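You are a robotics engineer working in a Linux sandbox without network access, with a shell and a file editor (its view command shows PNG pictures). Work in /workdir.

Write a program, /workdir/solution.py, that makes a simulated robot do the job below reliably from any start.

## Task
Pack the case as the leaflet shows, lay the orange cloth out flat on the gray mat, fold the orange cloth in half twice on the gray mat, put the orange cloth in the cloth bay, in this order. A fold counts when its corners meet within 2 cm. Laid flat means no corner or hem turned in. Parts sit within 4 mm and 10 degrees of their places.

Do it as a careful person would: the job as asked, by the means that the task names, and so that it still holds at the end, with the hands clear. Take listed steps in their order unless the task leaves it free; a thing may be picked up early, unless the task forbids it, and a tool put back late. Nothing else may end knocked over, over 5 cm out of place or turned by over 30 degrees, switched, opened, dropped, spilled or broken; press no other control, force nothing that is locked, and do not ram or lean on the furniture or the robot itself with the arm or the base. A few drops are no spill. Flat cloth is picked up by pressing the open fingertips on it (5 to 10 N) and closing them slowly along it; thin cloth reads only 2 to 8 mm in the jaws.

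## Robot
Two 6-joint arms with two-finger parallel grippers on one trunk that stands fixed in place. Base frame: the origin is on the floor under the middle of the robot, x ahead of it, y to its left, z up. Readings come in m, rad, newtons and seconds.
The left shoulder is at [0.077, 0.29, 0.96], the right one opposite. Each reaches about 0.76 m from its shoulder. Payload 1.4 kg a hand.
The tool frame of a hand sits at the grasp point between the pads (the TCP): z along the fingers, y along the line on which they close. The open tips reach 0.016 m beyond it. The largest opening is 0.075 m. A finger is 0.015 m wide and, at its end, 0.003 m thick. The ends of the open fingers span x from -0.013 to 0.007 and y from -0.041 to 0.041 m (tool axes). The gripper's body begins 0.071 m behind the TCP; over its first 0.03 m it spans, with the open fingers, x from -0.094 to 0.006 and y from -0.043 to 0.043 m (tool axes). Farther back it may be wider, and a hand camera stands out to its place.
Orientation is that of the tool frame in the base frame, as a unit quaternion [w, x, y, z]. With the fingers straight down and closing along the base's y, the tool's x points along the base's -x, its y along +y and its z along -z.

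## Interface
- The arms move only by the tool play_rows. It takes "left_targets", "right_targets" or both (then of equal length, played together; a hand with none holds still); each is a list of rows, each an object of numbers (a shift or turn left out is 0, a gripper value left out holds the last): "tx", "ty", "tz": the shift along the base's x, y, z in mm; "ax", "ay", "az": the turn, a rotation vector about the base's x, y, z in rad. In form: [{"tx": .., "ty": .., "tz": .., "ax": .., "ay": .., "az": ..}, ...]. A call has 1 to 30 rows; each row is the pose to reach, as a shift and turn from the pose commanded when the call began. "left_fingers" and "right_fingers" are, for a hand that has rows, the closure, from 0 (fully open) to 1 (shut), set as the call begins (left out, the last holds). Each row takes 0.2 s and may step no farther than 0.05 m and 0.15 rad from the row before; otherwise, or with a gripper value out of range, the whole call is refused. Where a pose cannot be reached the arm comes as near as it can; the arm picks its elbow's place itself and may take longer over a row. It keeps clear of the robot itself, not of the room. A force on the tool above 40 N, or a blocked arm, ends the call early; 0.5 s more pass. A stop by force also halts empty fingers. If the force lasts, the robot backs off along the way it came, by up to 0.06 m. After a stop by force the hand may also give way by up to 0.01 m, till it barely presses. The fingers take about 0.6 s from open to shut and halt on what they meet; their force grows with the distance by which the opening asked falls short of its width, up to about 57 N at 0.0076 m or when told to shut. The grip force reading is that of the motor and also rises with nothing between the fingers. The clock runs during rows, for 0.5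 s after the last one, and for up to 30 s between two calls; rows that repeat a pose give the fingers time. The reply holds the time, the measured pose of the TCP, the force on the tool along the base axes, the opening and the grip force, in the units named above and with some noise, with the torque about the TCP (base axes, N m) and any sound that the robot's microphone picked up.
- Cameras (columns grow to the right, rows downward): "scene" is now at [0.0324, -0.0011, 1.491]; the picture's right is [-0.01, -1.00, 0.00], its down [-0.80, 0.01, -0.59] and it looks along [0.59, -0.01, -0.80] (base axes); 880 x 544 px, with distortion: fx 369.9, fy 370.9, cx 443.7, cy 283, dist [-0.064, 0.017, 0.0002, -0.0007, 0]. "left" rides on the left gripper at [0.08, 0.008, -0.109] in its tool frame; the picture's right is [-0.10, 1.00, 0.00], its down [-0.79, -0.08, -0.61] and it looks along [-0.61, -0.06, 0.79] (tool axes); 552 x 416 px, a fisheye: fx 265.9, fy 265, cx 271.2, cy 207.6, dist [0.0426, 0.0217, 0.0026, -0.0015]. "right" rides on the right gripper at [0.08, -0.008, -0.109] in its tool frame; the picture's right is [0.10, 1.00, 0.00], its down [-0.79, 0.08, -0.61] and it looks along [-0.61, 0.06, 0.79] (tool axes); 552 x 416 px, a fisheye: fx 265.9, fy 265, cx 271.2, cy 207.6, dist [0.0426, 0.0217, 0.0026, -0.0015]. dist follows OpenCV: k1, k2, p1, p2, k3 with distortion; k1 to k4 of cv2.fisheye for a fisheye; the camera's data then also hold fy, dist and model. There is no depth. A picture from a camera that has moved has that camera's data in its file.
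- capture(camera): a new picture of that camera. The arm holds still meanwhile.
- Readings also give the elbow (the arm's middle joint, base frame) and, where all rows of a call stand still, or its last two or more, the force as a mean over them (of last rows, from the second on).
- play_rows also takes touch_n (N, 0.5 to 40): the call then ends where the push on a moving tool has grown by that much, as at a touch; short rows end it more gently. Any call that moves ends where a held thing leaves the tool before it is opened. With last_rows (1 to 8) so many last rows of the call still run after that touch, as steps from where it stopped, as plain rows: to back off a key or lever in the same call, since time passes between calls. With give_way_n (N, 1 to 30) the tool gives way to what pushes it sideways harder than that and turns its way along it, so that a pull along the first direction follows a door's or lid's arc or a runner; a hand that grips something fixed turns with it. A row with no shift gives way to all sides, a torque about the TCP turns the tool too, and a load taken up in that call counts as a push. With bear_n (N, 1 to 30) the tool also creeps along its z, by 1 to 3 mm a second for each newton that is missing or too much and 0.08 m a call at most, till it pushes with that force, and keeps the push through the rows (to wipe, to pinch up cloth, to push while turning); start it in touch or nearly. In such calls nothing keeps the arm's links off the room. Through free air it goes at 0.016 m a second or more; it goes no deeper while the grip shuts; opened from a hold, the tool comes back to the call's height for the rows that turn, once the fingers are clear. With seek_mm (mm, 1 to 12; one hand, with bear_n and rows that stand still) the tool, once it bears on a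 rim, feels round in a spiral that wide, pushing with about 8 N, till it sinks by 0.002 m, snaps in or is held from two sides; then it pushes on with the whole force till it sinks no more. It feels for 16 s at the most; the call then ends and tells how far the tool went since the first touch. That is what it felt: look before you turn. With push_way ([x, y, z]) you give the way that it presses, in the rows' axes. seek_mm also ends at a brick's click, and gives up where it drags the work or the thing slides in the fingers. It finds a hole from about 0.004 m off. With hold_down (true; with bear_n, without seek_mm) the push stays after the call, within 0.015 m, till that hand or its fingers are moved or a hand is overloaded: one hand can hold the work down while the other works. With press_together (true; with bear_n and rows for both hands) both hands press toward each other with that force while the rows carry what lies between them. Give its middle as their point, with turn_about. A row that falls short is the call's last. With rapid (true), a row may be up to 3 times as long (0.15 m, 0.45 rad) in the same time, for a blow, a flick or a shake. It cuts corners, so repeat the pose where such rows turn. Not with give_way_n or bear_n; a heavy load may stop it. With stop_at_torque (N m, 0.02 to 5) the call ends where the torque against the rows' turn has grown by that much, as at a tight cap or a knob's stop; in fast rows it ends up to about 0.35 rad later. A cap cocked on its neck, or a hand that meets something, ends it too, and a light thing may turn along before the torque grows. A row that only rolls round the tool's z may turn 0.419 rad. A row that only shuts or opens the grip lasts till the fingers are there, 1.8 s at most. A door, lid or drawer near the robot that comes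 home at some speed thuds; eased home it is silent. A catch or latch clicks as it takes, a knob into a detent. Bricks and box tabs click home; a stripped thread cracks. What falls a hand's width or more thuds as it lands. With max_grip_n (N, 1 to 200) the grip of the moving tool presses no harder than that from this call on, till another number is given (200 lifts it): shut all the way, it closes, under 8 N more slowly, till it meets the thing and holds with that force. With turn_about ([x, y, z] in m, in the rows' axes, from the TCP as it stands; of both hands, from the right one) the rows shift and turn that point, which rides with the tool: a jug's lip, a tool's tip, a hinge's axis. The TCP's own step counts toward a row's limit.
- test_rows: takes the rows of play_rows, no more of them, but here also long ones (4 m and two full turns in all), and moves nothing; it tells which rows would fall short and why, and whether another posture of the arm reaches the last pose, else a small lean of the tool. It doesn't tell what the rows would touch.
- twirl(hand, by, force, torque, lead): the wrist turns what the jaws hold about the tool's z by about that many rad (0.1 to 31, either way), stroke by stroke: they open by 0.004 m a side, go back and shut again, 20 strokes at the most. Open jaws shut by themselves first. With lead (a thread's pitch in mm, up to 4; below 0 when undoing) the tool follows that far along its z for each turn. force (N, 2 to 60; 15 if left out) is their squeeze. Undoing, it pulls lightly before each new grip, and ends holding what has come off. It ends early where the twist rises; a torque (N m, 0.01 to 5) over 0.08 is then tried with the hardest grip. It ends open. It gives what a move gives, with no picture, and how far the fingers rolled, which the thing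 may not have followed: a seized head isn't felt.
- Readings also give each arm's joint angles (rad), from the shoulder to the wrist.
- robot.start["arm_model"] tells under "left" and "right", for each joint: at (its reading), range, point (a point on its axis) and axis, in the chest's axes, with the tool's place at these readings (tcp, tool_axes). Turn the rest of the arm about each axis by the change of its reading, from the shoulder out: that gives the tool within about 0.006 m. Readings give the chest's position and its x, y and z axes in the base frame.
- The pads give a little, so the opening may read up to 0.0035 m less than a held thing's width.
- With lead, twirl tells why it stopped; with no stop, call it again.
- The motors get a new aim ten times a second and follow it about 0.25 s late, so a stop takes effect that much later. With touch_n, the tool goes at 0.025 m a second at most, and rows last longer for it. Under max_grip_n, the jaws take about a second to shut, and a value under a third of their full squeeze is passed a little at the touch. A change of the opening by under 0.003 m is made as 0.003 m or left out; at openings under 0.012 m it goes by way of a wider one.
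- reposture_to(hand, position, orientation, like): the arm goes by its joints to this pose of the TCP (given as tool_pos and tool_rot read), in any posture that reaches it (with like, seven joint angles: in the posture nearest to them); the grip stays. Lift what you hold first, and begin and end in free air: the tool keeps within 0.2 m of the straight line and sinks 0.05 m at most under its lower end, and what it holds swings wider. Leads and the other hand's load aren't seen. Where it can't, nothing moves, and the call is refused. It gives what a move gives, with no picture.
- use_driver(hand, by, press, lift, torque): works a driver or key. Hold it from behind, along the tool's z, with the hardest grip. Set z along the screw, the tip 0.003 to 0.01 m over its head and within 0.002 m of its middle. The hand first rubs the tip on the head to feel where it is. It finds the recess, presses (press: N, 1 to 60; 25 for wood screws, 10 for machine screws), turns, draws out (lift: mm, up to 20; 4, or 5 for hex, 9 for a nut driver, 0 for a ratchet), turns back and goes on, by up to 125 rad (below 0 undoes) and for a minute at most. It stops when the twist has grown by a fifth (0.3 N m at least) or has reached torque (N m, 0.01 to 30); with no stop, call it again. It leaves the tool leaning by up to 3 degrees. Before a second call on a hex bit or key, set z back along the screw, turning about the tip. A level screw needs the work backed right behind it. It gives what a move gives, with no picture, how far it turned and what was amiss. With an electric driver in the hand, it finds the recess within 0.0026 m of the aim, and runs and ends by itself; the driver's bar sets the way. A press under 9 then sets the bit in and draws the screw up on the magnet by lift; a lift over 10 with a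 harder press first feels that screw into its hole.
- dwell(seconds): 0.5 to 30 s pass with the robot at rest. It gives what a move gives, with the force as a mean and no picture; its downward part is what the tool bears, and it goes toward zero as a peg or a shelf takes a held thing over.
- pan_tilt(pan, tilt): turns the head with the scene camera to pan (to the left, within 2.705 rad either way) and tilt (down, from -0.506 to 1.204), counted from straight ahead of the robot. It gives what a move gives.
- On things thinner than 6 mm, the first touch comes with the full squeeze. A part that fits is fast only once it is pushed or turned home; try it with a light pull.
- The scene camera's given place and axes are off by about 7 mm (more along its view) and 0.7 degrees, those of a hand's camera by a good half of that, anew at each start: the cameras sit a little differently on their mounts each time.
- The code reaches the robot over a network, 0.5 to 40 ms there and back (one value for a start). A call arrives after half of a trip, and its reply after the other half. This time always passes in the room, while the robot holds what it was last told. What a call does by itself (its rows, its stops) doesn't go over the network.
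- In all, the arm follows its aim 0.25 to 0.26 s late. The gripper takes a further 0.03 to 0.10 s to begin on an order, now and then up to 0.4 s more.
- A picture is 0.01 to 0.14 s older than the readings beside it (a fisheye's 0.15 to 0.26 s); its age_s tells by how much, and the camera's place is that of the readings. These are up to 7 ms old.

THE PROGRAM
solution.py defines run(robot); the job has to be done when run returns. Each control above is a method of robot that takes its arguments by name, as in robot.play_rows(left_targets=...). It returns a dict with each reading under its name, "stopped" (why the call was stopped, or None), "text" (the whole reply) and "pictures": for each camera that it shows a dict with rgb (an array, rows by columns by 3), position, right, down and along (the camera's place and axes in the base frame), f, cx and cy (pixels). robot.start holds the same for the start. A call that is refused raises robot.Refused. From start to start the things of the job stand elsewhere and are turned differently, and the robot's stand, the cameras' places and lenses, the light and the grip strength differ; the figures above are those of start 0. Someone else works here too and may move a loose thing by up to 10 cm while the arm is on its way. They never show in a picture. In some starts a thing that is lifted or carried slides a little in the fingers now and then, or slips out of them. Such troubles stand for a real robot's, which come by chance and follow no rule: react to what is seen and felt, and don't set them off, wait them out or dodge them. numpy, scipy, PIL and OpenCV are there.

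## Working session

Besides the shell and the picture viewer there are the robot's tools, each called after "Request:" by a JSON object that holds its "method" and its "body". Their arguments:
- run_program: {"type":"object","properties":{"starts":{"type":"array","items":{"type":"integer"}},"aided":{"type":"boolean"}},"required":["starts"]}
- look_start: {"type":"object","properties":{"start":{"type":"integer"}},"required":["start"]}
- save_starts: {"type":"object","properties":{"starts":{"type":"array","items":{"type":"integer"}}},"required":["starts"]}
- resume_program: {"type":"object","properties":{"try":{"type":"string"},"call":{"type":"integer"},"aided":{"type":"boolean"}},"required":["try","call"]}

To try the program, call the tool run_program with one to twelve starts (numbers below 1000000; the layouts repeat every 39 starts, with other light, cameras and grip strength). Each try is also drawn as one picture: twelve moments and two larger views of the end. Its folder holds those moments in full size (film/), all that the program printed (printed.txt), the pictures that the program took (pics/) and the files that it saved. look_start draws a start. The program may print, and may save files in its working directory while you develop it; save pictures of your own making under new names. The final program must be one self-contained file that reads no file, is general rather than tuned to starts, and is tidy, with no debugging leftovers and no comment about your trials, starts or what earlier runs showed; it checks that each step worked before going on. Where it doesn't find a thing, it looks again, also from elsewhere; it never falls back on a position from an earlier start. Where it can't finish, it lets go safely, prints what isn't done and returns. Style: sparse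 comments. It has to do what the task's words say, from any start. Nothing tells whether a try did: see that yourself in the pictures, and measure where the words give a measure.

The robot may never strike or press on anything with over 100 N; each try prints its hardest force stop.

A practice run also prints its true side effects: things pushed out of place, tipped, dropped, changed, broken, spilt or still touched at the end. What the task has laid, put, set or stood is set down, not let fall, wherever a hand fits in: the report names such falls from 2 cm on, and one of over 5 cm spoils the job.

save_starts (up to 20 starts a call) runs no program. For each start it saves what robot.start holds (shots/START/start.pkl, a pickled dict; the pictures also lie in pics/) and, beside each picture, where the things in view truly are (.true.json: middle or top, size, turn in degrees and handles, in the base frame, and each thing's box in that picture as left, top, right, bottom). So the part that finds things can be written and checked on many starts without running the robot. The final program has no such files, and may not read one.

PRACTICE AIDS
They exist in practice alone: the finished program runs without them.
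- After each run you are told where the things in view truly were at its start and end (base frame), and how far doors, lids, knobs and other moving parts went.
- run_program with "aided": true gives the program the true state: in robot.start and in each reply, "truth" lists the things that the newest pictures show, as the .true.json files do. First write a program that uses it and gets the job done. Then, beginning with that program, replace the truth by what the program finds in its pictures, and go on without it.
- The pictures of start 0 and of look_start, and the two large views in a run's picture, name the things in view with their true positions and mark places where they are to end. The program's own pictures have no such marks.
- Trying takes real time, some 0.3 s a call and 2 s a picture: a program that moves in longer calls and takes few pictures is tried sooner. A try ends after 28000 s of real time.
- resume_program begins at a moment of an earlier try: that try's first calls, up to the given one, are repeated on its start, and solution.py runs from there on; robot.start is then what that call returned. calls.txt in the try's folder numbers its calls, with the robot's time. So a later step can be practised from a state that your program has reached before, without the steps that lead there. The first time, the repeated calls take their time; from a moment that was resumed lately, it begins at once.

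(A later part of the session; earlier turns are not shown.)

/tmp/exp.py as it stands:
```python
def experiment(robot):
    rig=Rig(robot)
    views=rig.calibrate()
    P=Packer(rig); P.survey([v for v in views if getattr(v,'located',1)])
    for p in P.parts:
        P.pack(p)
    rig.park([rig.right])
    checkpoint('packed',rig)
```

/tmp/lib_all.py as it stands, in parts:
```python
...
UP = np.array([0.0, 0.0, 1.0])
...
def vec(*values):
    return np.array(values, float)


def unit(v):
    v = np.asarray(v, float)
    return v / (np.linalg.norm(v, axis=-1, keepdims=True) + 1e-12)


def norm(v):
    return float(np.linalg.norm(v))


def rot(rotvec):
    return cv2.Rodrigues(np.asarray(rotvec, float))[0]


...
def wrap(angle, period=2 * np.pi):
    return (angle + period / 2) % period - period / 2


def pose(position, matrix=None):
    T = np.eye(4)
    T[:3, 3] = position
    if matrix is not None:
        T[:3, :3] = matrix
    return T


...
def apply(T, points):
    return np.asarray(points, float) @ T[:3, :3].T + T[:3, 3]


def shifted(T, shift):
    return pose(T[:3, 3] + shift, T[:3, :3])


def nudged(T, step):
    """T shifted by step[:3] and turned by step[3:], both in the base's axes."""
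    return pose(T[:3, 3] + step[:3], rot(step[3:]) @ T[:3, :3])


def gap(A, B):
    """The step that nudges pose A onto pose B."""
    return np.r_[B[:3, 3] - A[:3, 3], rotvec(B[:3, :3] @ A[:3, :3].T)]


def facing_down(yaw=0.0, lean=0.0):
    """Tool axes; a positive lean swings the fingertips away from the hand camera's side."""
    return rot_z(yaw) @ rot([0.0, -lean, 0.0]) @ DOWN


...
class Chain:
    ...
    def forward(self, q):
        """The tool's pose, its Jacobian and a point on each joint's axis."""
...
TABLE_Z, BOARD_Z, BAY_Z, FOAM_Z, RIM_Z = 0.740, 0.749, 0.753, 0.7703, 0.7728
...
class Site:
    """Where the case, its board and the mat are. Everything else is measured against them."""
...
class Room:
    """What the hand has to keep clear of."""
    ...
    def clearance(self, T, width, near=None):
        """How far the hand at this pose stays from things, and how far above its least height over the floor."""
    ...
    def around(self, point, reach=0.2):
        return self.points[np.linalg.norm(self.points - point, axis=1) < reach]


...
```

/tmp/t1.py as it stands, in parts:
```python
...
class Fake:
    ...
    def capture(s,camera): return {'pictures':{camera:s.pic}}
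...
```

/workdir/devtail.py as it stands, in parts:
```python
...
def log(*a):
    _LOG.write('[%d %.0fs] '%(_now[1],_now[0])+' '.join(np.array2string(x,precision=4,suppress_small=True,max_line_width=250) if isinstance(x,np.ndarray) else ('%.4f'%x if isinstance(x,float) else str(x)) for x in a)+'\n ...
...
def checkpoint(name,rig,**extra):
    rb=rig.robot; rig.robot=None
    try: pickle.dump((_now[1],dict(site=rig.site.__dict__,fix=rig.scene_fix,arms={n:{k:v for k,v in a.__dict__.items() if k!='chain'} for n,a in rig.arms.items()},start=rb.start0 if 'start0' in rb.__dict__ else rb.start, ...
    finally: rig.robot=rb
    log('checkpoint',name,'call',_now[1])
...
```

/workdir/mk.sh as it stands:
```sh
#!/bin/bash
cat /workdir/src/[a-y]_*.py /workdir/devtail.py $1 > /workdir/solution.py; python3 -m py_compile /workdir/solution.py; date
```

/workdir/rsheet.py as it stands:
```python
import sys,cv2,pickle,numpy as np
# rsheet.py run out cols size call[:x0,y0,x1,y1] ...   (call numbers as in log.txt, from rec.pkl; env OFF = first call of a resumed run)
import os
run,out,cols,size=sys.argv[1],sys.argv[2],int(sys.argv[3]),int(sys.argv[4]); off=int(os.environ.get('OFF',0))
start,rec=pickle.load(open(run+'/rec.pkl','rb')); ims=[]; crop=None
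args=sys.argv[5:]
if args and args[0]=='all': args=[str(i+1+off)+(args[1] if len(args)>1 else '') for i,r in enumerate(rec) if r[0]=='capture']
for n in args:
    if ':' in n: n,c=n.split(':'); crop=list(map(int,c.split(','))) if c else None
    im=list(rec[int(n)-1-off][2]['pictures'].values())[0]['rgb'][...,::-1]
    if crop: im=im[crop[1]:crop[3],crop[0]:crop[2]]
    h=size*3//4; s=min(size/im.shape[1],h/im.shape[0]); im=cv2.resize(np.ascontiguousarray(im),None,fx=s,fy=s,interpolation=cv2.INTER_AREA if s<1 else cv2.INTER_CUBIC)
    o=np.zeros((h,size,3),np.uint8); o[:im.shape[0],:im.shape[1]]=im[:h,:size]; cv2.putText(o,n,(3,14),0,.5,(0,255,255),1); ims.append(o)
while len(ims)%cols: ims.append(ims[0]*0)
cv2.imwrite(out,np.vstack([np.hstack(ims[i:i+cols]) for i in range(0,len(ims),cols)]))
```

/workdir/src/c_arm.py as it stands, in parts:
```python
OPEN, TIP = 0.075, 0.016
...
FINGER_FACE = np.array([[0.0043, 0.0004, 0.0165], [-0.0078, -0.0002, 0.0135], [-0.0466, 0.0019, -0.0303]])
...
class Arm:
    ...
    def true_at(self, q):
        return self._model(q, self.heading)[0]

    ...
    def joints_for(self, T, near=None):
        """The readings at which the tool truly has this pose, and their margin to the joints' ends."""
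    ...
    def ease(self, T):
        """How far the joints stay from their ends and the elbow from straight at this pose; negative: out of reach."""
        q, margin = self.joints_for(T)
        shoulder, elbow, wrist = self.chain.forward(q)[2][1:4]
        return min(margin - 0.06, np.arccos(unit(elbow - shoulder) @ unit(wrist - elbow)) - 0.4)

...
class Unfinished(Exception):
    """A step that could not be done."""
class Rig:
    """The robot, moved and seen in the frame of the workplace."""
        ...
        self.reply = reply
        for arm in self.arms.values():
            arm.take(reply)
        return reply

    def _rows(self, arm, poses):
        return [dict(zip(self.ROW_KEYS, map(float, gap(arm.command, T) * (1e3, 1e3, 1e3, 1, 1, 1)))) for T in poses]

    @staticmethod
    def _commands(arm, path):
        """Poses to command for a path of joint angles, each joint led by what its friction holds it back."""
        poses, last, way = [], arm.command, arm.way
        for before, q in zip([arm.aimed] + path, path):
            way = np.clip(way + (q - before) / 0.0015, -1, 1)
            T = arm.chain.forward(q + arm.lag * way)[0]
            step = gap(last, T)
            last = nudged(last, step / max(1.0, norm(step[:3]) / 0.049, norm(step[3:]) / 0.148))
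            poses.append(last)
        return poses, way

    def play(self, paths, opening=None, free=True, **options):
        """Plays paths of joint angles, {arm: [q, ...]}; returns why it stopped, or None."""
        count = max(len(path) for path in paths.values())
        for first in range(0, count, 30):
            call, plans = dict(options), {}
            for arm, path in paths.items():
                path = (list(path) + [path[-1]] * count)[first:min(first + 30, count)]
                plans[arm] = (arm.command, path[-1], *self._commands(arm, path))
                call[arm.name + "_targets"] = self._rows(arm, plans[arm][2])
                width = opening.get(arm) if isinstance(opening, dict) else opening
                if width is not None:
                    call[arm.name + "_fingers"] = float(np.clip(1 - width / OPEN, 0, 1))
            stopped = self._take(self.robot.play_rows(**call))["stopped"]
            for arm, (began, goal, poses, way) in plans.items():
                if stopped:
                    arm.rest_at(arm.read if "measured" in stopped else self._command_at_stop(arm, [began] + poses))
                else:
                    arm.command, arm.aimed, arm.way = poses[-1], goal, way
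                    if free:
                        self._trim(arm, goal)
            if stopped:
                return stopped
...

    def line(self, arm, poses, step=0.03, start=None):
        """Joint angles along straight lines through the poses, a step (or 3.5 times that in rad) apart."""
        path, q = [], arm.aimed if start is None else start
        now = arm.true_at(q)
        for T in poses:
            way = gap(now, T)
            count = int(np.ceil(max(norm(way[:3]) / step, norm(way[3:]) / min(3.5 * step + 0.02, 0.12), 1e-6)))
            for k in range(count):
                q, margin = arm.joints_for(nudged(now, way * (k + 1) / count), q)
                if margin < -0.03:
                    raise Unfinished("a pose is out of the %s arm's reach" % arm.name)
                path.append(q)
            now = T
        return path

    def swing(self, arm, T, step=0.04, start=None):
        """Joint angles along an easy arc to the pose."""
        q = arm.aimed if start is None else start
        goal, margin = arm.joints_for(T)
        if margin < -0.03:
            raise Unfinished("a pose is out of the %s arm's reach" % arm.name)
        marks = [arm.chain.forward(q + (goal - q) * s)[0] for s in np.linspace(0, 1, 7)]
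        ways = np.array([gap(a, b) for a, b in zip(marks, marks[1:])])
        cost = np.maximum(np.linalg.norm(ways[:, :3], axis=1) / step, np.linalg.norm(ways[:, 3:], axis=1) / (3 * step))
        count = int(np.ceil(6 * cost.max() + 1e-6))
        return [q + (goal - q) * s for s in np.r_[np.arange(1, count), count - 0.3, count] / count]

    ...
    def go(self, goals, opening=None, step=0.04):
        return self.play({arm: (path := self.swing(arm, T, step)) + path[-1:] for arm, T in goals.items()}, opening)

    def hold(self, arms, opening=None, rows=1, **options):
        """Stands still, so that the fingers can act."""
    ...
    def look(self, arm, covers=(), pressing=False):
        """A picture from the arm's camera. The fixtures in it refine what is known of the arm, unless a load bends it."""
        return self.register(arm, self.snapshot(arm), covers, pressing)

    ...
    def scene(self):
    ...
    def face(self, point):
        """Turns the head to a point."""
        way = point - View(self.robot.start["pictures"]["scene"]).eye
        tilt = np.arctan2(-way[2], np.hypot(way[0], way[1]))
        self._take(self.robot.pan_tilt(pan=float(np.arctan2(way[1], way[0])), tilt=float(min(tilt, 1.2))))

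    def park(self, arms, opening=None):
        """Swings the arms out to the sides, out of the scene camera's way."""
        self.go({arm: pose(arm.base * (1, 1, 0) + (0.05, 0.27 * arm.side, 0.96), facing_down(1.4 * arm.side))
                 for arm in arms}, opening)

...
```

```bash
cd /workdir && python3 - <<'EOF'
import re
p='src/c_arm.py'; s=open(p).read()
old=s[s.index("    def line(self, arm, poses"):s.index("    def swing(self")]
new='''    @staticmethod
    def _counts(marks, step):
        """Rows needed between the poses, each a step (or 3.5 times that in rad) long."""
        ways = [gap(a, b) for a, b in zip(marks, marks[1:])]
        return [int(np.ceil(max(norm(way[:3]) / step, norm(way[3:]) / min(3.5 * step + 0.02, 0.12), 1e-6)))
                for way in ways]

    def line(self, arm, poses, step=0.03, start=None, counts=None):
        """Joint angles along straight lines through the poses."""
        path, q = [], arm.aimed if start is None else start
        marks = [arm.true_at(q)] + list(poses)
        for now, T, count in zip(marks, poses, self._counts(marks, step) if counts is None else counts):
            for k in range(count):
                q, margin = arm.joints_for(nudged(now, gap(now, T) * (k + 1) / count), q)
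                if margin < -0.03:
                    raise Unfinished("a pose is out of the %s arm's reach" % arm.name)
                path.append(q)
        return path

    def lines(self, routes, step=0.03, rest=0):
        """Paths that take the arms through their poses, {arm: [T, ...]}, in step with each other."""
        counts = np.max([self._counts([arm.true_at(arm.aimed)] + poses, step) for arm, poses in routes.items()], 0)
        paths = {arm: self.line(arm, poses, counts=counts) for arm, poses in routes.items()}
        return {arm: path + path[-1:] * rest for arm, path in paths.items()}

'''
s=s.replace(old,new); open(p,'w').write(s)
EOF
cat > src/h_pinch.py <<'EOF'


NIB = vec(0.0, 0.0, 0.014)
STIFFNESS = vec(75, 75, 75, 15, 15, 15)


def heading_of(way):
    return float(np.arctan2(way[1], way[0]))


def towards(angle):
    return vec(np.cos(angle), np.sin(angle), 0.0)


def nib_pose(point, R):
    """The tool's pose that has the lowest edge of the shut fingertips at the point's height, over the point."""
    drop = (FINGER_FACE[:2] - NIB) @ R[2]
    return pose(point - R @ NIB - drop.min() * UP, R)


class Pinch:
    """How a hand takes the cloth: where, turned by what yaw, and with what lean about its closing line."""

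    def __init__(self, arm, point, yaw, lean, opening):
        self.arm, self.point, self.yaw, self.lean, self.opening = arm, point, yaw, lean, opening

    def at(self, point, turn=0.0):
        """The hand with its tips at a point, leant outward just as far as its reach asks."""
        axis = np.cross(unit((point - self.arm.base) * (1, 1, 0)), UP)

        def leant(extra):
            return nib_pose(point, rot(axis * extra) @ facing_down(self.yaw + turn, self.lean))

        low = high = 0.0
        while self.arm.ease(leant(high)) < 0.03 and high + self.lean < 1.1:
            low, high = high, high + 0.15
        for _ in range(3 if high else 0):
            middle = (low + high) / 2
            low, high = (middle, high) if self.arm.ease(leant(middle)) < 0.03 else (low, middle)
        return leant(high)


def pinch_at(arm, room, point, closing, opening, slack=0.0):
    """The best pinch in reach that closes along about this heading, or None."""
    bearing, best = heading_of(point - arm.base), (np.inf, None)
    near = room.around(point, 0.3)
    for off in sorted(np.arange(-slack, slack + 0.01, 0.15), key=abs):
        yaw = bearing + wrap(closing + off - np.pi / 2 - bearing, np.pi)
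        for lean in np.arange(0.0, 0.71, 0.1):
            if abs(off) + 0.5 * lean >= best[0]:
                break
            T = nib_pose(point, facing_down(yaw, lean))
            if room.clearance(T, opening, near)[0] > 0.006 and min(arm.ease(T), arm.ease(shifted(T, 0.03 * UP))) > 0.04:
                best = (abs(off) + 0.5 * lean, Pinch(arm, point, yaw, lean, opening))
    return best[1]


def pressing(arm, T, newtons):
    """Joint angles to command so that the tool at this pose bears down with that force."""
    q = arm.joints_for(T, arm.aimed)[0]
    return q - arm.chain.forward(q)[1][2] * newtons / STIFFNESS
EOF
cat >> devtail.py <<'EOF'
START=int(os.path.basename(os.getcwd()).split('start')[-1]) if 'start' in os.path.basename(os.getcwd()) else -1
def quick(robot):
    """calibration from the 008 runs, without the tour"""
    n,d=pickle.load(open('/workdir/runs/008_start%d/cp_cal.pkl'%START,'rb')); rig=Rig(robot)
    rig.site=Site.__new__(Site); rig.site.__dict__.update(d['site']); rig.scene_fix=d['fix']
    for k,a in rig.arms.items():
        for key in ('errors','cov','mount'): setattr(a,key,d['arms'][k][key])
    rig.go({arm: shifted(arm.T, (0, 0, max(0.0, 0.97 - arm.at[2]))) for arm in rig.arms.values()}, OPEN)
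    rig.park(rig.arms.values()); rig.face(apply(rig.site.poses['mat'],(0,-0.06,TABLE_Z)))
    return rig
def true_cloth(rig,note=''):
    T=rig.robot.truth; m=[t for t in rig.robot.start['truth'] if t['name']=='gray mat'][0]['top']
    c=[t for t in T if t['name']=='orange cloth']
    if not c: log(note,'cloth not in truth'); return None,None
    c=c[0]; own=np.array(c['own_corners'])-(m[0],m[1],0)
    log(note,'TRUE open',c['lies_open'],'top',c['top_z'],'corners',(own-(0,0,TABLE_Z)).round(3).__mul__(1000).astype(int).tolist())
    M=rig.site.poses['mat']
    return apply(M,own),apply(M,np.array(c['centre'])-(m[0],m[1],0))
EOF
cat > /tmp/prim.py <<'EOF'
def flat(p,z=TABLE_Z): return vec(p[0],p[1],z)
def grab(rig,ps,newtons=7,looks=True,shift=None):
    rig.go({p.arm:p.at(p.point+0.11*UP) for p in ps},{p.arm:p.opening for p in ps})
    if looks:
        for p in ps: rig.look(p.arm)
    rig.play(rig.lines({p.arm:[p.at(p.point+0.03*UP),p.at(p.point+0.012*UP),p.at(p.point+0.005*UP)] for p in ps},0.03,1))
    rig.play({p.arm:[pressing(p.arm,p.at(p.point-0.002*UP*k),newtons*k) for k in (0,0.5,1,1,1)] for p in ps},free=False)
    for p in ps: log('  pressed',p.arm.name,'yaw %.2f lean %.1f'%(p.yaw,p.lean),'miss',(gap(p.at(p.point),p.arm.T)*1000).round(1),'F',p.arm.force)
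    if looks:
        for p in ps: rig.robot.capture(camera=p.arm.name)
    if shift is None: rig.hold([p.arm for p in ps],0.0,3)
    else:
        for p,d in zip(ps,shift): p.point=p.point+d
        rig.play({p.arm:[pressing(p.arm,p.at(p.point-0.002*UP),newtons)]*3 for p in ps},0.0,free=False)
    for p in ps: log('  shut',p.arm.name,p.arm.width,p.arm.squeeze,'miss',(gap(p.at(p.point),p.arm.T)*1000).round(1),'F',p.arm.force)
    if looks:
        for p in ps: rig.robot.capture(camera=p.arm.name)
def carry(rig,ps,routes,turns=None,step=0.03,rest=1,**o):
    turns=turns or [np.zeros(len(r)) for r in routes]
    r=rig.play(rig.lines({p.arm:[p.at(x,t) for x,t in zip(route,turn)] for p,route,turn in zip(ps,routes,turns)},step,rest),**o)
    for p,route,turn in zip(ps,routes,turns):
        p.point,p.yaw=route[-1],p.yaw+turn[-1]
        log('  carried',p.arm.name,'w',p.arm.width,'miss',(gap(p.at(p.point),p.arm.T)*1000).round(1),'F',p.arm.force)
    return r
def release(rig,ps,opening=None,looks=True):
    if looks:
        for p in ps: rig.robot.capture(camera=p.arm.name)
    rig.hold([p.arm for p in ps],opening or ps[0].opening,3)
    if looks:
        for p in ps: rig.robot.capture(camera=p.arm.name)
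    carry(rig,ps,[[p.point+0.03*UP,p.point+0.11*UP] for p in ps],free=False)
    if looks:
        for p in ps: rig.look(p.arm)
    rig.park([p.arm for p in ps])
def see(rig,note):
    rig.scene(); return true_cloth(rig,note)
def inset_point(c,k,along,side):
    """corner k, moved by along toward corner side[0] and by side toward the other"""
    pass
def lay_two(rig,ps,span,centre,inset,turn0=(0,0)):
    """held edge ends near, along y"""
    L,R=ps; a,b=L.point,R.point
    ang0=heading_of(a-b); mid0=(a+b)/2; w0=norm((a-b)[:2])
    far=min(centre[0]+0.17,rig.site.poses['mat'][0,3]+0.165); near=centre[0]-0.132+inset
    rows=[(mid0[0],mid0[1],0.76,ang0,w0,0),(mid0[0],mid0[1],0.85,ang0,w0,0),(mid0[0],mid0[1],0.93,ang0,w0,0),
          ((mid0[0]+far-0.06)/2,(mid0[1]+centre[1])/2,1.0,(ang0+np.pi/2)/2,(w0+span)/2,0.5),(far-0.06,centre[1],1.04,np.pi/2,span,1),(far,centre[1],1.03,np.pi/2,span,1)]
    def routes(rows): return [[vec(x,y,z)+s*w/2*towards(an) for x,y,z,an,w,_ in rows] for s in (1,-1)]
    carry(rig,ps,routes(rows),[np.array([r[5] for r in rows])*t for t in turn0],free=False,rest=2)
    see(rig,'hanging')
    d=far-near
    rows=[(far-d*u,centre[1],z,np.pi/2,span,0) for u,z in ((0.04,0.99),(0.2,0.93),(0.4,0.87),(0.6,0.815),(0.8,0.775),(0.95,0.752),(1,0.743))]
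    carry(rig,ps,routes(rows),step=0.025,free=False)
    see(rig,'laid')
def by_place(c):
    """near left, near right, far left, far right"""
    o=np.argsort(c[:,0]); n=sorted(o[:2],key=lambda k:-c[k,1]); f=sorted(o[2:],key=lambda k:-c[k,1]); return [flat(c[k]) for k in n+f]
def arc(a,b,height,n=8,end=0.004):
    s=np.linspace(0,1,n+1)[1:]; u=(1-np.cos(np.pi*s))/2; u=0.5*u+0.5*s
    return [a+(b-a)*uu+(height*np.sin(np.pi*ss)**0.8*(ss<1)+end*ss)*UP for uu,ss in zip(u,np.minimum(s,1))]
EOF
cat > /tmp/e1.py <<'EOF'
def experiment(robot):
    rig=quick(robot); room=Room(rig.site); M=rig.site.poses['mat']; mat=M[:3,3]
    c,mid=see(rig,'start')
    ps=[]; turns=[]
    for arm,k,goal in ((rig.left,3,-np.pi/4),(rig.right,2,np.pi/4)):
        way=unit((mid-c[k])*(1,1,0)); p=pinch_at(arm,room,flat(c[k])+0.016*way,heading_of(way)+np.pi/2,0.035,0.75); ps.append(p)
        t=wrap(goal-heading_of(way)); log('turn',t); turns.append(np.clip(p.yaw+t,-1.2-0.5*arm.side,1.2-0.5*arm.side)-p.yaw)
    grab(rig,ps)
    centre=vec(np.clip(0.385,mat[0]-0.04,mat[0]+0.035),np.clip(0.0,mat[1]-0.055,mat[1]+0.055),TABLE_Z)
    lay_two(rig,ps,0.235,centre,0.011,turns)
    release(rig,ps)
    c,mid=see(rig,'released')
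    checkpoint('flat',rig)
    nl,nr,fl,fr=by_place(c); X,Y=unit(fl+fr-nl-nr),unit(nl+fl-nr-fr)
    V=VARIANT[START]
    if V=='Y': ins=(0.009,0.014); closing=heading_of(Y)
    else: ins=(0.013,0.009); closing=heading_of(X)
    ps=[pinch_at(rig.left,room,nl+ins[0]*X-ins[1]*Y,closing,0.03),pinch_at(rig.right,room,nr+ins[0]*X+ins[1]*Y,closing,0.03)]
    grab(rig,ps)
    carry(rig,ps,[arc(ps[0].point,fl-ins[0]*X-ins[1]*Y,0.085),arc(ps[1].point,fr-ins[0]*X+ins[1]*Y,0.085)],step=0.02,free=False)
    see(rig,'fold1 held'); release(rig,ps)
    c,mid=see(rig,'fold1')
    checkpoint('fold1',rig)
    a=(fl*3+nl)/4; b=(fr*3+nr)/4
    p=pinch_at(rig.left,room,a-0.01*Y,heading_of(X if V=='Y' else Y),0.035,0.45)
    grab(rig,[p]); carry(rig,[p],[arc(p.point,b+0.01*Y,0.085,end=0.007)],step=0.02,free=False)
    see(rig,'fold2 held'); release(rig,[p]); c,mid=see(rig,'fold2')
    checkpoint('fold2',rig)
VARIANT={11:'Y',7:'X',1:'Y',33:'X'}
EOF
cat /tmp/prim.py /tmp/e1.py > /tmp/exp1.py; cp /tmp/exp.py v/exp_pack.py; ./mk.sh /tmp/exp1.py
```

```text
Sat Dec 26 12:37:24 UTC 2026
```

Request:
{"method": "run_program", "body": {"starts": [11,7,1,33], "aided": true}}

```text
start 11: the program ran to its end; ended at 29 s after 29 calls; force stops 0; side effects: none; picture: runs/012_start11/film.png
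truly, at the start (base frame, m): splicing block middle [0.434, -0.67, 0.755], turned 62.0 degrees; leader roll middle [0.207, -0.484, 0.757], turned 75.0 degrees; leader roll middle [0.252, -0.6, 0.756], turned 1.0 degrees; splicing roll middle [0.301, -0.478, 0.757], turned 39.0 degrees; head brush middle [0.297, -0.68, 0.775], turned 38.0 degrees; oil bottle middle [0.369, -0.494, 0.786], turned 21.0 degrees; head cleaner bottle middle [0.481, -0.498, 0.787], turned -90.0 degrees; swab tube middle [0.492, -0.585, 0.788], turned 2.0 degrees; orange cloth middle [0.332, 0.11, 0.757], its own corners [[0.339, 0.215, 0.741], [0.339, 0.137, 0.74], [0.395, -0.011, 0.741], [0.249, 0.132, 0.741]], 31% lying open; gray mat top [0.345, -0.01, 0.74], turned -90.0 degrees; cloth bay top [0.408, -0.332, 0.753], turned -90.0 degrees; case board middle [0.345, -0.41, 0.744], turned -90.0 degrees; tape care case middle [0.345, -0.332, 0.774], turned -90.0 degrees; case leaflet middle [0.664, -0.058, 0.873], turned -84.0 degrees
truly, at the end (base frame, m): splicing block middle [0.434, -0.67, 0.755], turned 62.0 degrees; leader roll middle [0.207, -0.484, 0.757], turned 75.0 degrees; leader roll middle [0.252, -0.6, 0.756], turned 1.0 degrees; splicing roll middle [0.301, -0.478, 0.757], turned 39.0 degrees; head brush middle [0.297, -0.68, 0.775], turned 38.0 degrees; oil bottle middle [0.369, -0.494, 0.786], turned 21.0 degrees; head cleaner bottle middle [0.481, -0.498, 0.787], turned -90.0 degrees; swab tube middle [0.492, -0.585, 0.788], turned 2.0 degrees; orange cloth middle [0.332, 0.11, 0.757], its own corners [[0.339, 0.215, 0.741], [0.339, 0.137, 0.74], [0.395, -0.011, 0.741], [0.249, 0.132, 0.741]], 31% lying open; gray mat top [0.345, -0.01, 0.74], turned -90.0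 degrees; cloth bay top [0.408, -0.332, 0.753], turned -90.0 degrees; case board middle [0.345, -0.41, 0.744], turned -90.0 degrees; tape care case middle [0.345, -0.332, 0.774], turned -90.0 degrees
Traceback (most recent call last):
  File "solution.py", line 1840, in run
    try: experiment(robot)
         ~~~~~~~~~~^^^^^^^
  File "solution.py", line 1946, in experiment
    grab(rig,ps)
    ~~~~^^^^^^^^
  File "solution.py", line 1871, in grab
    rig.go({p.arm:p.at(p.point+0.11*UP) for p in ps},{p.arm:p.opening for p in ps})
            ^^^^^
AttributeError: 'NoneType' object has no attribute 'arm'

start 7: the program ran to its end; ended at 79 s after 68 calls; force stops 1, the hardest at 40 N; side effects: none; picture: runs/012_start7/film.png
truly, at the start (base frame, m): splicing block middle [0.474, -0.631, 0.755], turned 26.0 degrees; leader roll middle [0.389, -0.611, 0.748], turned 139.0 degrees; leader roll middle [0.383, -0.499, 0.757], turned -84.0 degrees; splicing roll middle [0.292, -0.558, 0.753], turned -172.0 degrees; head brush middle [0.461, -0.47, 0.784], turned 12.0 degrees; oil bottle middle [0.252, -0.619, 0.777], turned -132.0 degrees; head cleaner bottle middle [0.519, -0.488, 0.787], turned -111.0 degrees; swab tube middle [0.355, -0.419, 0.788], turned 50.0 degrees; orange cloth middle [0.414, 0.115, 0.757], its own corners [[0.416, 0.23, 0.741], [0.421, 0.134, 0.741], [0.478, 0.009, 0.741], [0.332, 0.11, 0.741]], 27% lying open; gray mat top [0.395, 0.04, 0.74], turned -90.0 degrees; cloth bay top [0.458, -0.282, 0.753], turned -90.0 degrees; case board middle [0.395, -0.36, 0.744], turned -90.0 degrees; tape care case middle [0.395, -0.282, 0.774], turned -90.0 degrees
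truly, at the end (base frame, m): splicing block middle [0.474, -0.631, 0.755], turned 26.0 degrees; leader roll middle [0.389, -0.611, 0.748], turned 139.0 degrees; leader roll middle [0.383, -0.499, 0.757], turned -84.0 degrees; splicing roll middle [0.292, -0.558, 0.753], turned -172.0 degrees; head brush middle [0.461, -0.47, 0.784], turned 12.0 degrees; oil bottle middle [0.252, -0.619, 0.777], turned -132.0 degrees; head cleaner bottle middle [0.519, -0.488, 0.787], turned -111.0 degrees; swab tube middle [0.355, -0.419, 0.788], turned 50.0 degrees; orange cloth middle [0.422, 0.084, 0.754], its own corners [[0.466, 0.164, 0.772], [0.429, 0.137, 0.741], [0.479, 0.016, 0.741], [0.334, 0.113, 0.74]], 27% lying open; gray mat top [0.395, 0.04, 0.74], turned -90.0 degrees; cloth bay top [0.458, -0.282, 0.753], turned -90.0 degrees

start 1: the program ran to its end; ended at 35 s after 29 calls; force stops 0; side effects: none; picture: runs/012_start1/film.png
truly, at the start (base frame, m): splicing block middle [0.281, -0.46, 0.764], turned 0.0 degrees; leader roll middle [0.391, -0.452, 0.757], turned -102.0 degrees; leader roll middle [0.277, -0.382, 0.757], turned -90.0 degrees; splicing roll middle [0.264, -0.542, 0.748], turned 60.0 degrees; head brush middle [0.487, -0.444, 0.784], turned 154.0 degrees; oil bottle middle [0.412, -0.58, 0.777], turned 1.0 degrees; head cleaner bottle middle [0.544, -0.425, 0.787], turned 130.0 degrees; swab tube middle [0.45, -0.544, 0.755], turned 178.0 degrees; orange cloth middle [0.388, 0.194, 0.758], its own corners [[0.372, 0.286, 0.741], [0.399, 0.211, 0.741], [0.457, 0.119, 0.741], [0.3, 0.17, 0.741]], 27% lying open; gray mat top [0.395, 0.09, 0.74], turned -90.0 degrees; cloth bay top [0.458, -0.232, 0.753],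 turned -90.0 degrees; case board middle [0.395, -0.31, 0.744], turned -90.0 degrees; tape care case middle [0.395, -0.232, 0.774], turned -90.0 degrees
truly, at the end (base frame, m): splicing block middle [0.281, -0.46, 0.764], turned 0.0 degrees; leader roll middle [0.391, -0.452, 0.757], turned -102.0 degrees; leader roll middle [0.277, -0.382, 0.757], turned -90.0 degrees; splicing roll middle [0.264, -0.542, 0.748], turned 60.0 degrees; head brush middle [0.487, -0.444, 0.784], turned 154.0 degrees; oil bottle middle [0.412, -0.58, 0.777], turned 1.0 degrees; head cleaner bottle middle [0.544, -0.425, 0.787], turned 130.0 degrees; swab tube middle [0.45, -0.544, 0.755], turned 178.0 degrees; orange cloth middle [0.389, 0.193, 0.757], its own corners [[0.372, 0.286, 0.741], [0.4, 0.212, 0.741], [0.448, 0.098, 0.741], [0.294, 0.166, 0.741]], 28% lying open; gray mat top [0.395, 0.09, 0.74], turned -90.0 degrees; cloth bay top [0.459, -0.235, 0.753], turned -90.0 degrees; case board middle [0.395, -0.31, 0.744], turned -90.0 degrees; tape care case middle [0.395, -0.235, 0.774], turned -90.0 degrees
Traceback (most recent call last):
  File "solution.py", line 1840, in run
    try: experiment(robot)
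         ~~~~~~~~~~^^^^^^^
  File "solution.py", line 1946, in experiment
    grab(rig,ps)
    ~~~~^^^^^^^^
  File "solution.py", line 1871, in grab
    rig.go({p.arm:p.at(p.point+0.11*UP) for p in ps},{p.arm:p.opening for p in ps})
            ^^^^^
AttributeError: 'NoneType' object has no attribute 'arm'

start 33: the program ran to its end; ended at 83 s after 67 calls; force stops 0; side effects: none; picture: runs/012_start33/film.png
truly, at the start (base frame, m): splicing block middle [0.289, -0.465, 0.751], turned -8.0 degrees; leader roll middle [0.307, -0.332, 0.757], turned -90.0 degrees; leader roll middle [0.227, -0.332, 0.757], turned -90.0 degrees; splicing roll middle [0.277, -0.525, 0.748], turned 130.0 degrees; head brush middle [0.337, -0.501, 0.775], turned -47.0 degrees; oil bottle middle [0.334, -0.406, 0.786], turned 78.0 degrees; head cleaner bottle middle [0.459, -0.37, 0.787], turned 124.0 degrees; swab tube middle [0.478, -0.501, 0.779], turned -132.0 degrees; orange cloth middle [0.319, 0.226, 0.754], its own corners [[0.321, 0.34, 0.741], [0.332, 0.266, 0.741], [0.402, 0.136, 0.741], [0.24, 0.218, 0.741]], 30% lying open; gray mat top [0.345, 0.14, 0.74], turned -90.0 degrees; cloth bay top [0.408, -0.182, 0.753], turned -90.0 degrees; case board middle [0.345, -0.26, 0.744], turned -90.0 degrees; tape care case middle [0.345, -0.182, 0.774], turned -90.0 degrees; case leaflet middle [0.664, 0.015, 0.873], turned -89.0 degrees; blue t-shirt middle [0.635, -0.446, 0.775], its own corners (two of the hem, then the upper outer ends) [[0.63, -0.527, 0.742], [0.612, -0.451, 0.741], [0.733, -0.43, 0.741], [0.562, -0.507, 0.743]], the middle of its top edge [0.688, -0.354, 0.742], 17% lying open
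truly, at the end (base frame, m): splicing block middle [0.289, -0.465, 0.751], turned -8.0 degrees; leader roll middle [0.307, -0.332, 0.757], turned -90.0 degrees; leader roll middle [0.227, -0.332, 0.757], turned -90.0 degrees; head brush middle [0.337, -0.501, 0.775], turned -47.0 degrees; oil bottle middle [0.334, -0.406, 0.786], turned 78.0 degrees; head cleaner bottle middle [0.459, -0.37, 0.787], turned 124.0 degrees; swab tube middle [0.478, -0.501, 0.779], turned -132.0 degrees; orange cloth middle [0.403, 0.042, 0.747], its own corners [[0.491, 0.061, 0.742], [0.498, -0.004, 0.741], [0.284, -0.029, 0.75], [0.374, 0.104, 0.741]], 41% lying open; gray mat top [0.345, 0.14, 0.74], turned -90.0 degrees; cloth bay top [0.408, -0.182, 0.753], turned -90.0 degrees; case board middle [0.345, -0.26, 0.744], turned -90.0 degrees; tape care case middle [0.345, -0.182, 0.774], turned -90.0 degrees; blue t-shirt middle [0.635, -0.446, 0.775], its own corners (two of the hem, then the upper outer ends) [[0.63, -0.527, 0.742], [0.612, -0.451, 0.741], [0.733, -0.43, 0.741], [0.562, -0.507, 0.743]], the middle of its top edge [0.688, -0.354, 0.742], 17% lying open; case leaflet middle [0.664, 0.015, 0.873], turned -89.0 degrees
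```

```bash
cd /workdir; for s in 7 33; do cut -c1-220 runs/012_start$s/log.txt; done; tail -3 runs/012_start1/log.txt; python3 rsheet.py runs/012_start33 v/a.png 5 380 all
```

```text
[4 7s] start TRUE open 0.2700 top 0.7910 corners [[21, 190, 1], [26, 94, 1], [83, -31, 1], [-63, 70, 1]]
[4 7s] turn -0.8605
[4 7s] turn -1.3428
[10 17s]   pressed left yaw 0.08 lean 0.0 miss [-2.2  2.5 61.1 -0.   8.4  4.6] F [0.9 1.7 2.7]
[10 17s]   pressed right yaw 2.13 lean 0.3 miss [  5.5  -1.8  49.1  23.7 -29.6 -14.2] F [-2.3 -2.6  1.3]
[13 18s]   shut left 0.0000 43.7000 miss [-2.   2.4 59.9  0.1  6.4  4.7] F [0.74 0.29 0.99]
[13 18s]   shut right 0.0000 43.6000 miss [  4.6  -1.7  42.4  17.4 -24.3 -12.3] F [0.54 0.25 0.7 ]
[16 21s]   carried left w 0.0000 miss [-198.9   -4.8 -227.3  -45.3  647.8  837.3] F [-1.2  1.8 -1.2]
[16 21s]   carried right w 0.0000 miss [ -67.1  143.2 -241.2 -276.5  139.4 1318.8] F [-3.9 -3.4 -1.1]
[17 21s] hanging TRUE open 0.2700 top 0.7910 corners [[21, 190, 1], [26, 94, 1], [83, -31, 1], [-63, 70, 1]]
[18 22s]   STOP stopped in row 1 (left hand): the arm was blocked (hand on the other arm); the commanded pose is now the measured one
[18 22s]   carried left w 0.0000 miss [ 84.9  -1.9  58.7   5.2  11.7 864.7] F [0.1 0.2 0.2]
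[18 22s]   carried right w 0.0000 miss [ 220.7  141.3   44.8   -3.1  -30.9 1330.4] F [ 0.1 -0.4  0.1]
[19 22s] laid TRUE open 0.2700 top 0.7910 corners [[21, 190, 1], [26, 94, 1], [83, -31, 1], [-63, 70, 1]]
[25 25s]   carried left w 0.0350 miss [ 74.9  -0.9 -57.3  16.3  18.9 793.9] F [ 3.9 -1.7 -1.5]
[25 25s]   carried right w 0.0350 miss [ 210.7  134.   -74.5   -0.6   -8.  1286.1] F [10.7  6.6 -2.3]
[29 30s] released TRUE open 0.2700 top 0.7910 corners [[21, 190, 1], [26, 94, 1], [83, -31, 1], [-63, 70, 1]]
[29 30s] checkpoint flat call 29
[35 39s]   STOP stopped in row 3 (right hand): the force on the tool passed its limit at 40 N (the readings are from after the stop) (hand on the other arm); the commanded pose is now the measured one
[35 39s]   pressed left yaw 0.67 lean 0.0 miss [ -14.8   17.3    2.9   35.7   33.1 -102.6] F [ 0.9  0.  -0.5]
[35 39s]   pressed right yaw 0.67 lean 0.1 miss [ -5.8  29.9   7.8  -0.5 -43.1  -8.3] F [-1.6 -4.1  0.2]
[38 41s]   shut left 0.0000 43.5000 miss [-14.2  16.7   2.7  33.7  32.4 -96.5] F [-0.4   1.41  0.76]
[38 41s]   shut right 0.0000 43.7000 miss [ -5.6  29.6   3.6  -1.6 -41.4  -5.7] F [-1.91 -4.24  0.26]
[41 42s]   carried left w 0.0000 miss [ -4.2  89.6  -1.1  33.9  34.1 -57.9] F [-1.6  1.4 -0.9]
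[41 42s]   carried right w 0.0000 miss [-132.    98.3    0.8  -56.9   56.9    3.6] F [ 6.7 11.2 -1.9]
[42 42s] fold1 held TRUE open 0.3100 top 0.7810 corners [[18, 200, 1], [26, 101, 1], [84, -27, 1], [-88, 53, 1]]
[48 46s]   carried left w 0.0300 miss [  3.3  87.1  10.5  20.4  13.5 -55.5] F [ 0.4 -0.6 -1.6]
[48 46s]   carried right w 0.0300 miss [-127.2  100.5   14.3  -45.5   46.8    1.7] F [ 0.6  0.3 -0.8]
[52 53s] fold1 TRUE open 0.3100 top 0.7810 corners [[25, 193, 1], [26, 99, 1], [84, -27, 1], [-88, 53, 1]]
[52 53s] checkpoint fold1 call 52
[56 61s]   pressed left yaw -0.10 lean 0.0 miss [ 1.2  4.   3.9  2.7 -0.1 -1.9] F [-2.62  0.85 11.75]
[58 66s]   shut left 0.0065 11.7000 miss [ 1.1  6.9  3.  24.2 -5.  -5.3] F [ 0.21  0.73 11.52]
[60 71s]   carried left w 0.0016 miss [ 1.7  3.8  2.2  5.8  2.3 -3. ] F [-0.3  0.5  1.3]
[61 71s] fold2 held TRUE open 0.2500 top 0.7840 corners [[60, 115, 29], [34, 96, 0], [85, -25, 1], [-55, 65, 1]]
[65 74s]   carried left w 0.0355 miss [ 1.6  4.9 -4.1 10.2 11.  -2.8] F [-0.1  0.8 -1.8]
[68 79s] fold2 TRUE open 0.2700 top 0.7840 corners [[71, 124, 32], [34, 97, 1], [84, -24, 1], [-61, 73, 0]]
[68 79s] checkpoint fold2 call 68
[68 79s] wall 216.1088
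[4 7s] start TRUE open 0.3000 top 0.7820 corners [[-24, 200, 1], [-13, 126, 1], [57, -4, 1], [-105, 78, 1]]
[4 7s] turn -0.8850
[4 7s] turn -1.5291
[10 21s]   pressed left yaw 0.40 lean 0.0 miss [-1.2  0.4 -1.2 -0.8  5.2  1.8] F [-1.1  0.1  3.3]
[10 21s]   pressed right yaw 2.01 lean 0.7 miss [ -0.9  -1.   -1.3 -10.    6.6  -0.1] F [-6.9 -7.5  9.4]
[13 22s]   shut left 0.0016 50.3000 miss [ 0.1 -0.5 -1.5 -4.7 -3.6  2.1] F [0.96 0.02 5.54]
[13 22s]   shut right 0.0016 49.9000 miss [-5.6  0.2 -1.5  4.2 30.6  8.4] F [-0.78 -1.26  9.73]
[16 30s]   carried left w 0.0016 miss [  6.   -6.3   6.9 -26.  -30.   -2.1] F [-5.47  0.38 -3.95]
[16 30s]   carried right w 0.0016 miss [-1.4  5.2  0.1  9.   1.  21.5] F [-7.41 -3.26 -4.63]
[17 30s] hanging TRUE open 0.2000 top 1.0530 corners [[118, 78, 112], [184, -136, 76], [159, -169, 299], [159, 68, 297]]
[18 34s]   carried left w 0.0016 miss [ 39.2  -7.5  23.2 -39.4  -6.   13.8] F [ 2.8 -3.2 -1.7]
[18 34s]   carried right w 0.0016 miss [56.5  4.2 34.1 31.8  3.7  9.1] F [1.3 0.9 2. ]
[19 34s] laid TRUE open 0.7500 top 0.7870 corners [[111, 87, 1], [150, -151, 1], [-41, -173, 46], [-61, 64, 30]]
[25 38s]   carried left w 0.0348 miss [ 37.7  -5.3  28.1 -30.4 -10.3   6.5] F [-1.4  0.3 -2.1]
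[25 38s]   carried right w 0.0346 miss [56.2 -0.2 31.   2.3  8.5 -1.5] F [-0.2 -0.6 -2.9]
[29 43s] released TRUE open 0.8400 top 0.7670 corners [[112, 88, 1], [150, -151, 1], [-65, -179, 10], [-82, 72, 1]]
[29 43s] checkpoint flat call 29
[34 51s]   pressed left yaw -1.46 lean 0.0 miss [ 1.1 -1.2 35.7 -5.2  4.2  1.7] F [ 3.8 -0.6  1.2]
[34 51s]   pressed right yaw 1.68 lean 0.0 miss [ 17.4  -7.7  99.3  14.5  -1.7 -53.1] F [0.9 1.  1. ]
[37 52s]   shut left 0.0000 38.6000 miss [ 0.4 -0.6 35.  -3.9  5.7  1.7] F [ 1.09 -0.1   0.99]
[37 52s]   shut right 0.0000 39.0000 miss [ 17.4  -7.7  99.1  11.8  -1.8 -54. ] F [-0.09 -0.71  0.99]
[40 55s]   carried left w 0.0000 miss [-100.5  -10.9  120.1    8.9  -30.5   -0.1] F [-5.2  1.8 -1.2]
[40 55s]   carried right w 0.0000 miss [-105.   -18.9  190.7  -51.8   72.5  -40.7] F [-3.3 -2.3 -0.9]
[41 55s] fold1 held TRUE open 0.8400 top 0.7670 corners [[112, 88, 1], [150, -151, 1], [-65, -179, 10], [-82, 72, 1]]
[47 57s]   carried left w 0.0300 miss [-100.8  -10.7   26.1   16.2  -13.3   -1.4] F [-2.1  0.1 -2.5]
[47 57s]   carried right w 0.0300 miss [-103.7  -18.5   80.6  -93.3  135.3  -35.2] F [-1.8 -0.7 -1.1]
[51 59s] fold1 TRUE open 0.8400 top 0.7670 corners [[112, 88, 1], [150, -151, 1], [-65, -179, 10], [-82, 72, 1]]
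[51 59s] checkpoint fold1 call 51
[55 67s]   pressed left yaw 0.11 lean 0.0 miss [  2.6  -0.5  -1.9   0.   10.4 -11.7] F [ 3.77 -2.97 11.88]
[57 69s]   shut left 0.0016 50.0000 miss [ 1.6  3.5 -2.   5.1 14.7 -3.6] F [ 2.59 -1.27 11.26]
[59 74s]   carried left w 0.0016 miss [ 8.2  1.1  1.3 -7.4 -7.6 -2.8] F [-5.9  5.6  0.9]
[60 74s] fold2 held TRUE open 0.4000 top 0.7630 corners [[143, -79, 3], [153, -144, 1], [-61, -169, 10], [31, -37, 1]]
[64 77s]   carried left w 0.0346 miss [ 2.6  5.4 -6.6 11.9 13.3 -2.9] F [ 0.5 -0.4 -1.7]
[67 83s] fold2 TRUE open 0.4100 top 0.7660 corners [[146, -79, 2], [153, -144, 1], [-61, -169, 10], [29, -36, 1]]
[67 83s] checkpoint fold2 call 67
[67 83s] wall 212.4843
AttributeError: 'NoneType' object has no attribute 'arm'

[29 35s] wall 65.4239
```

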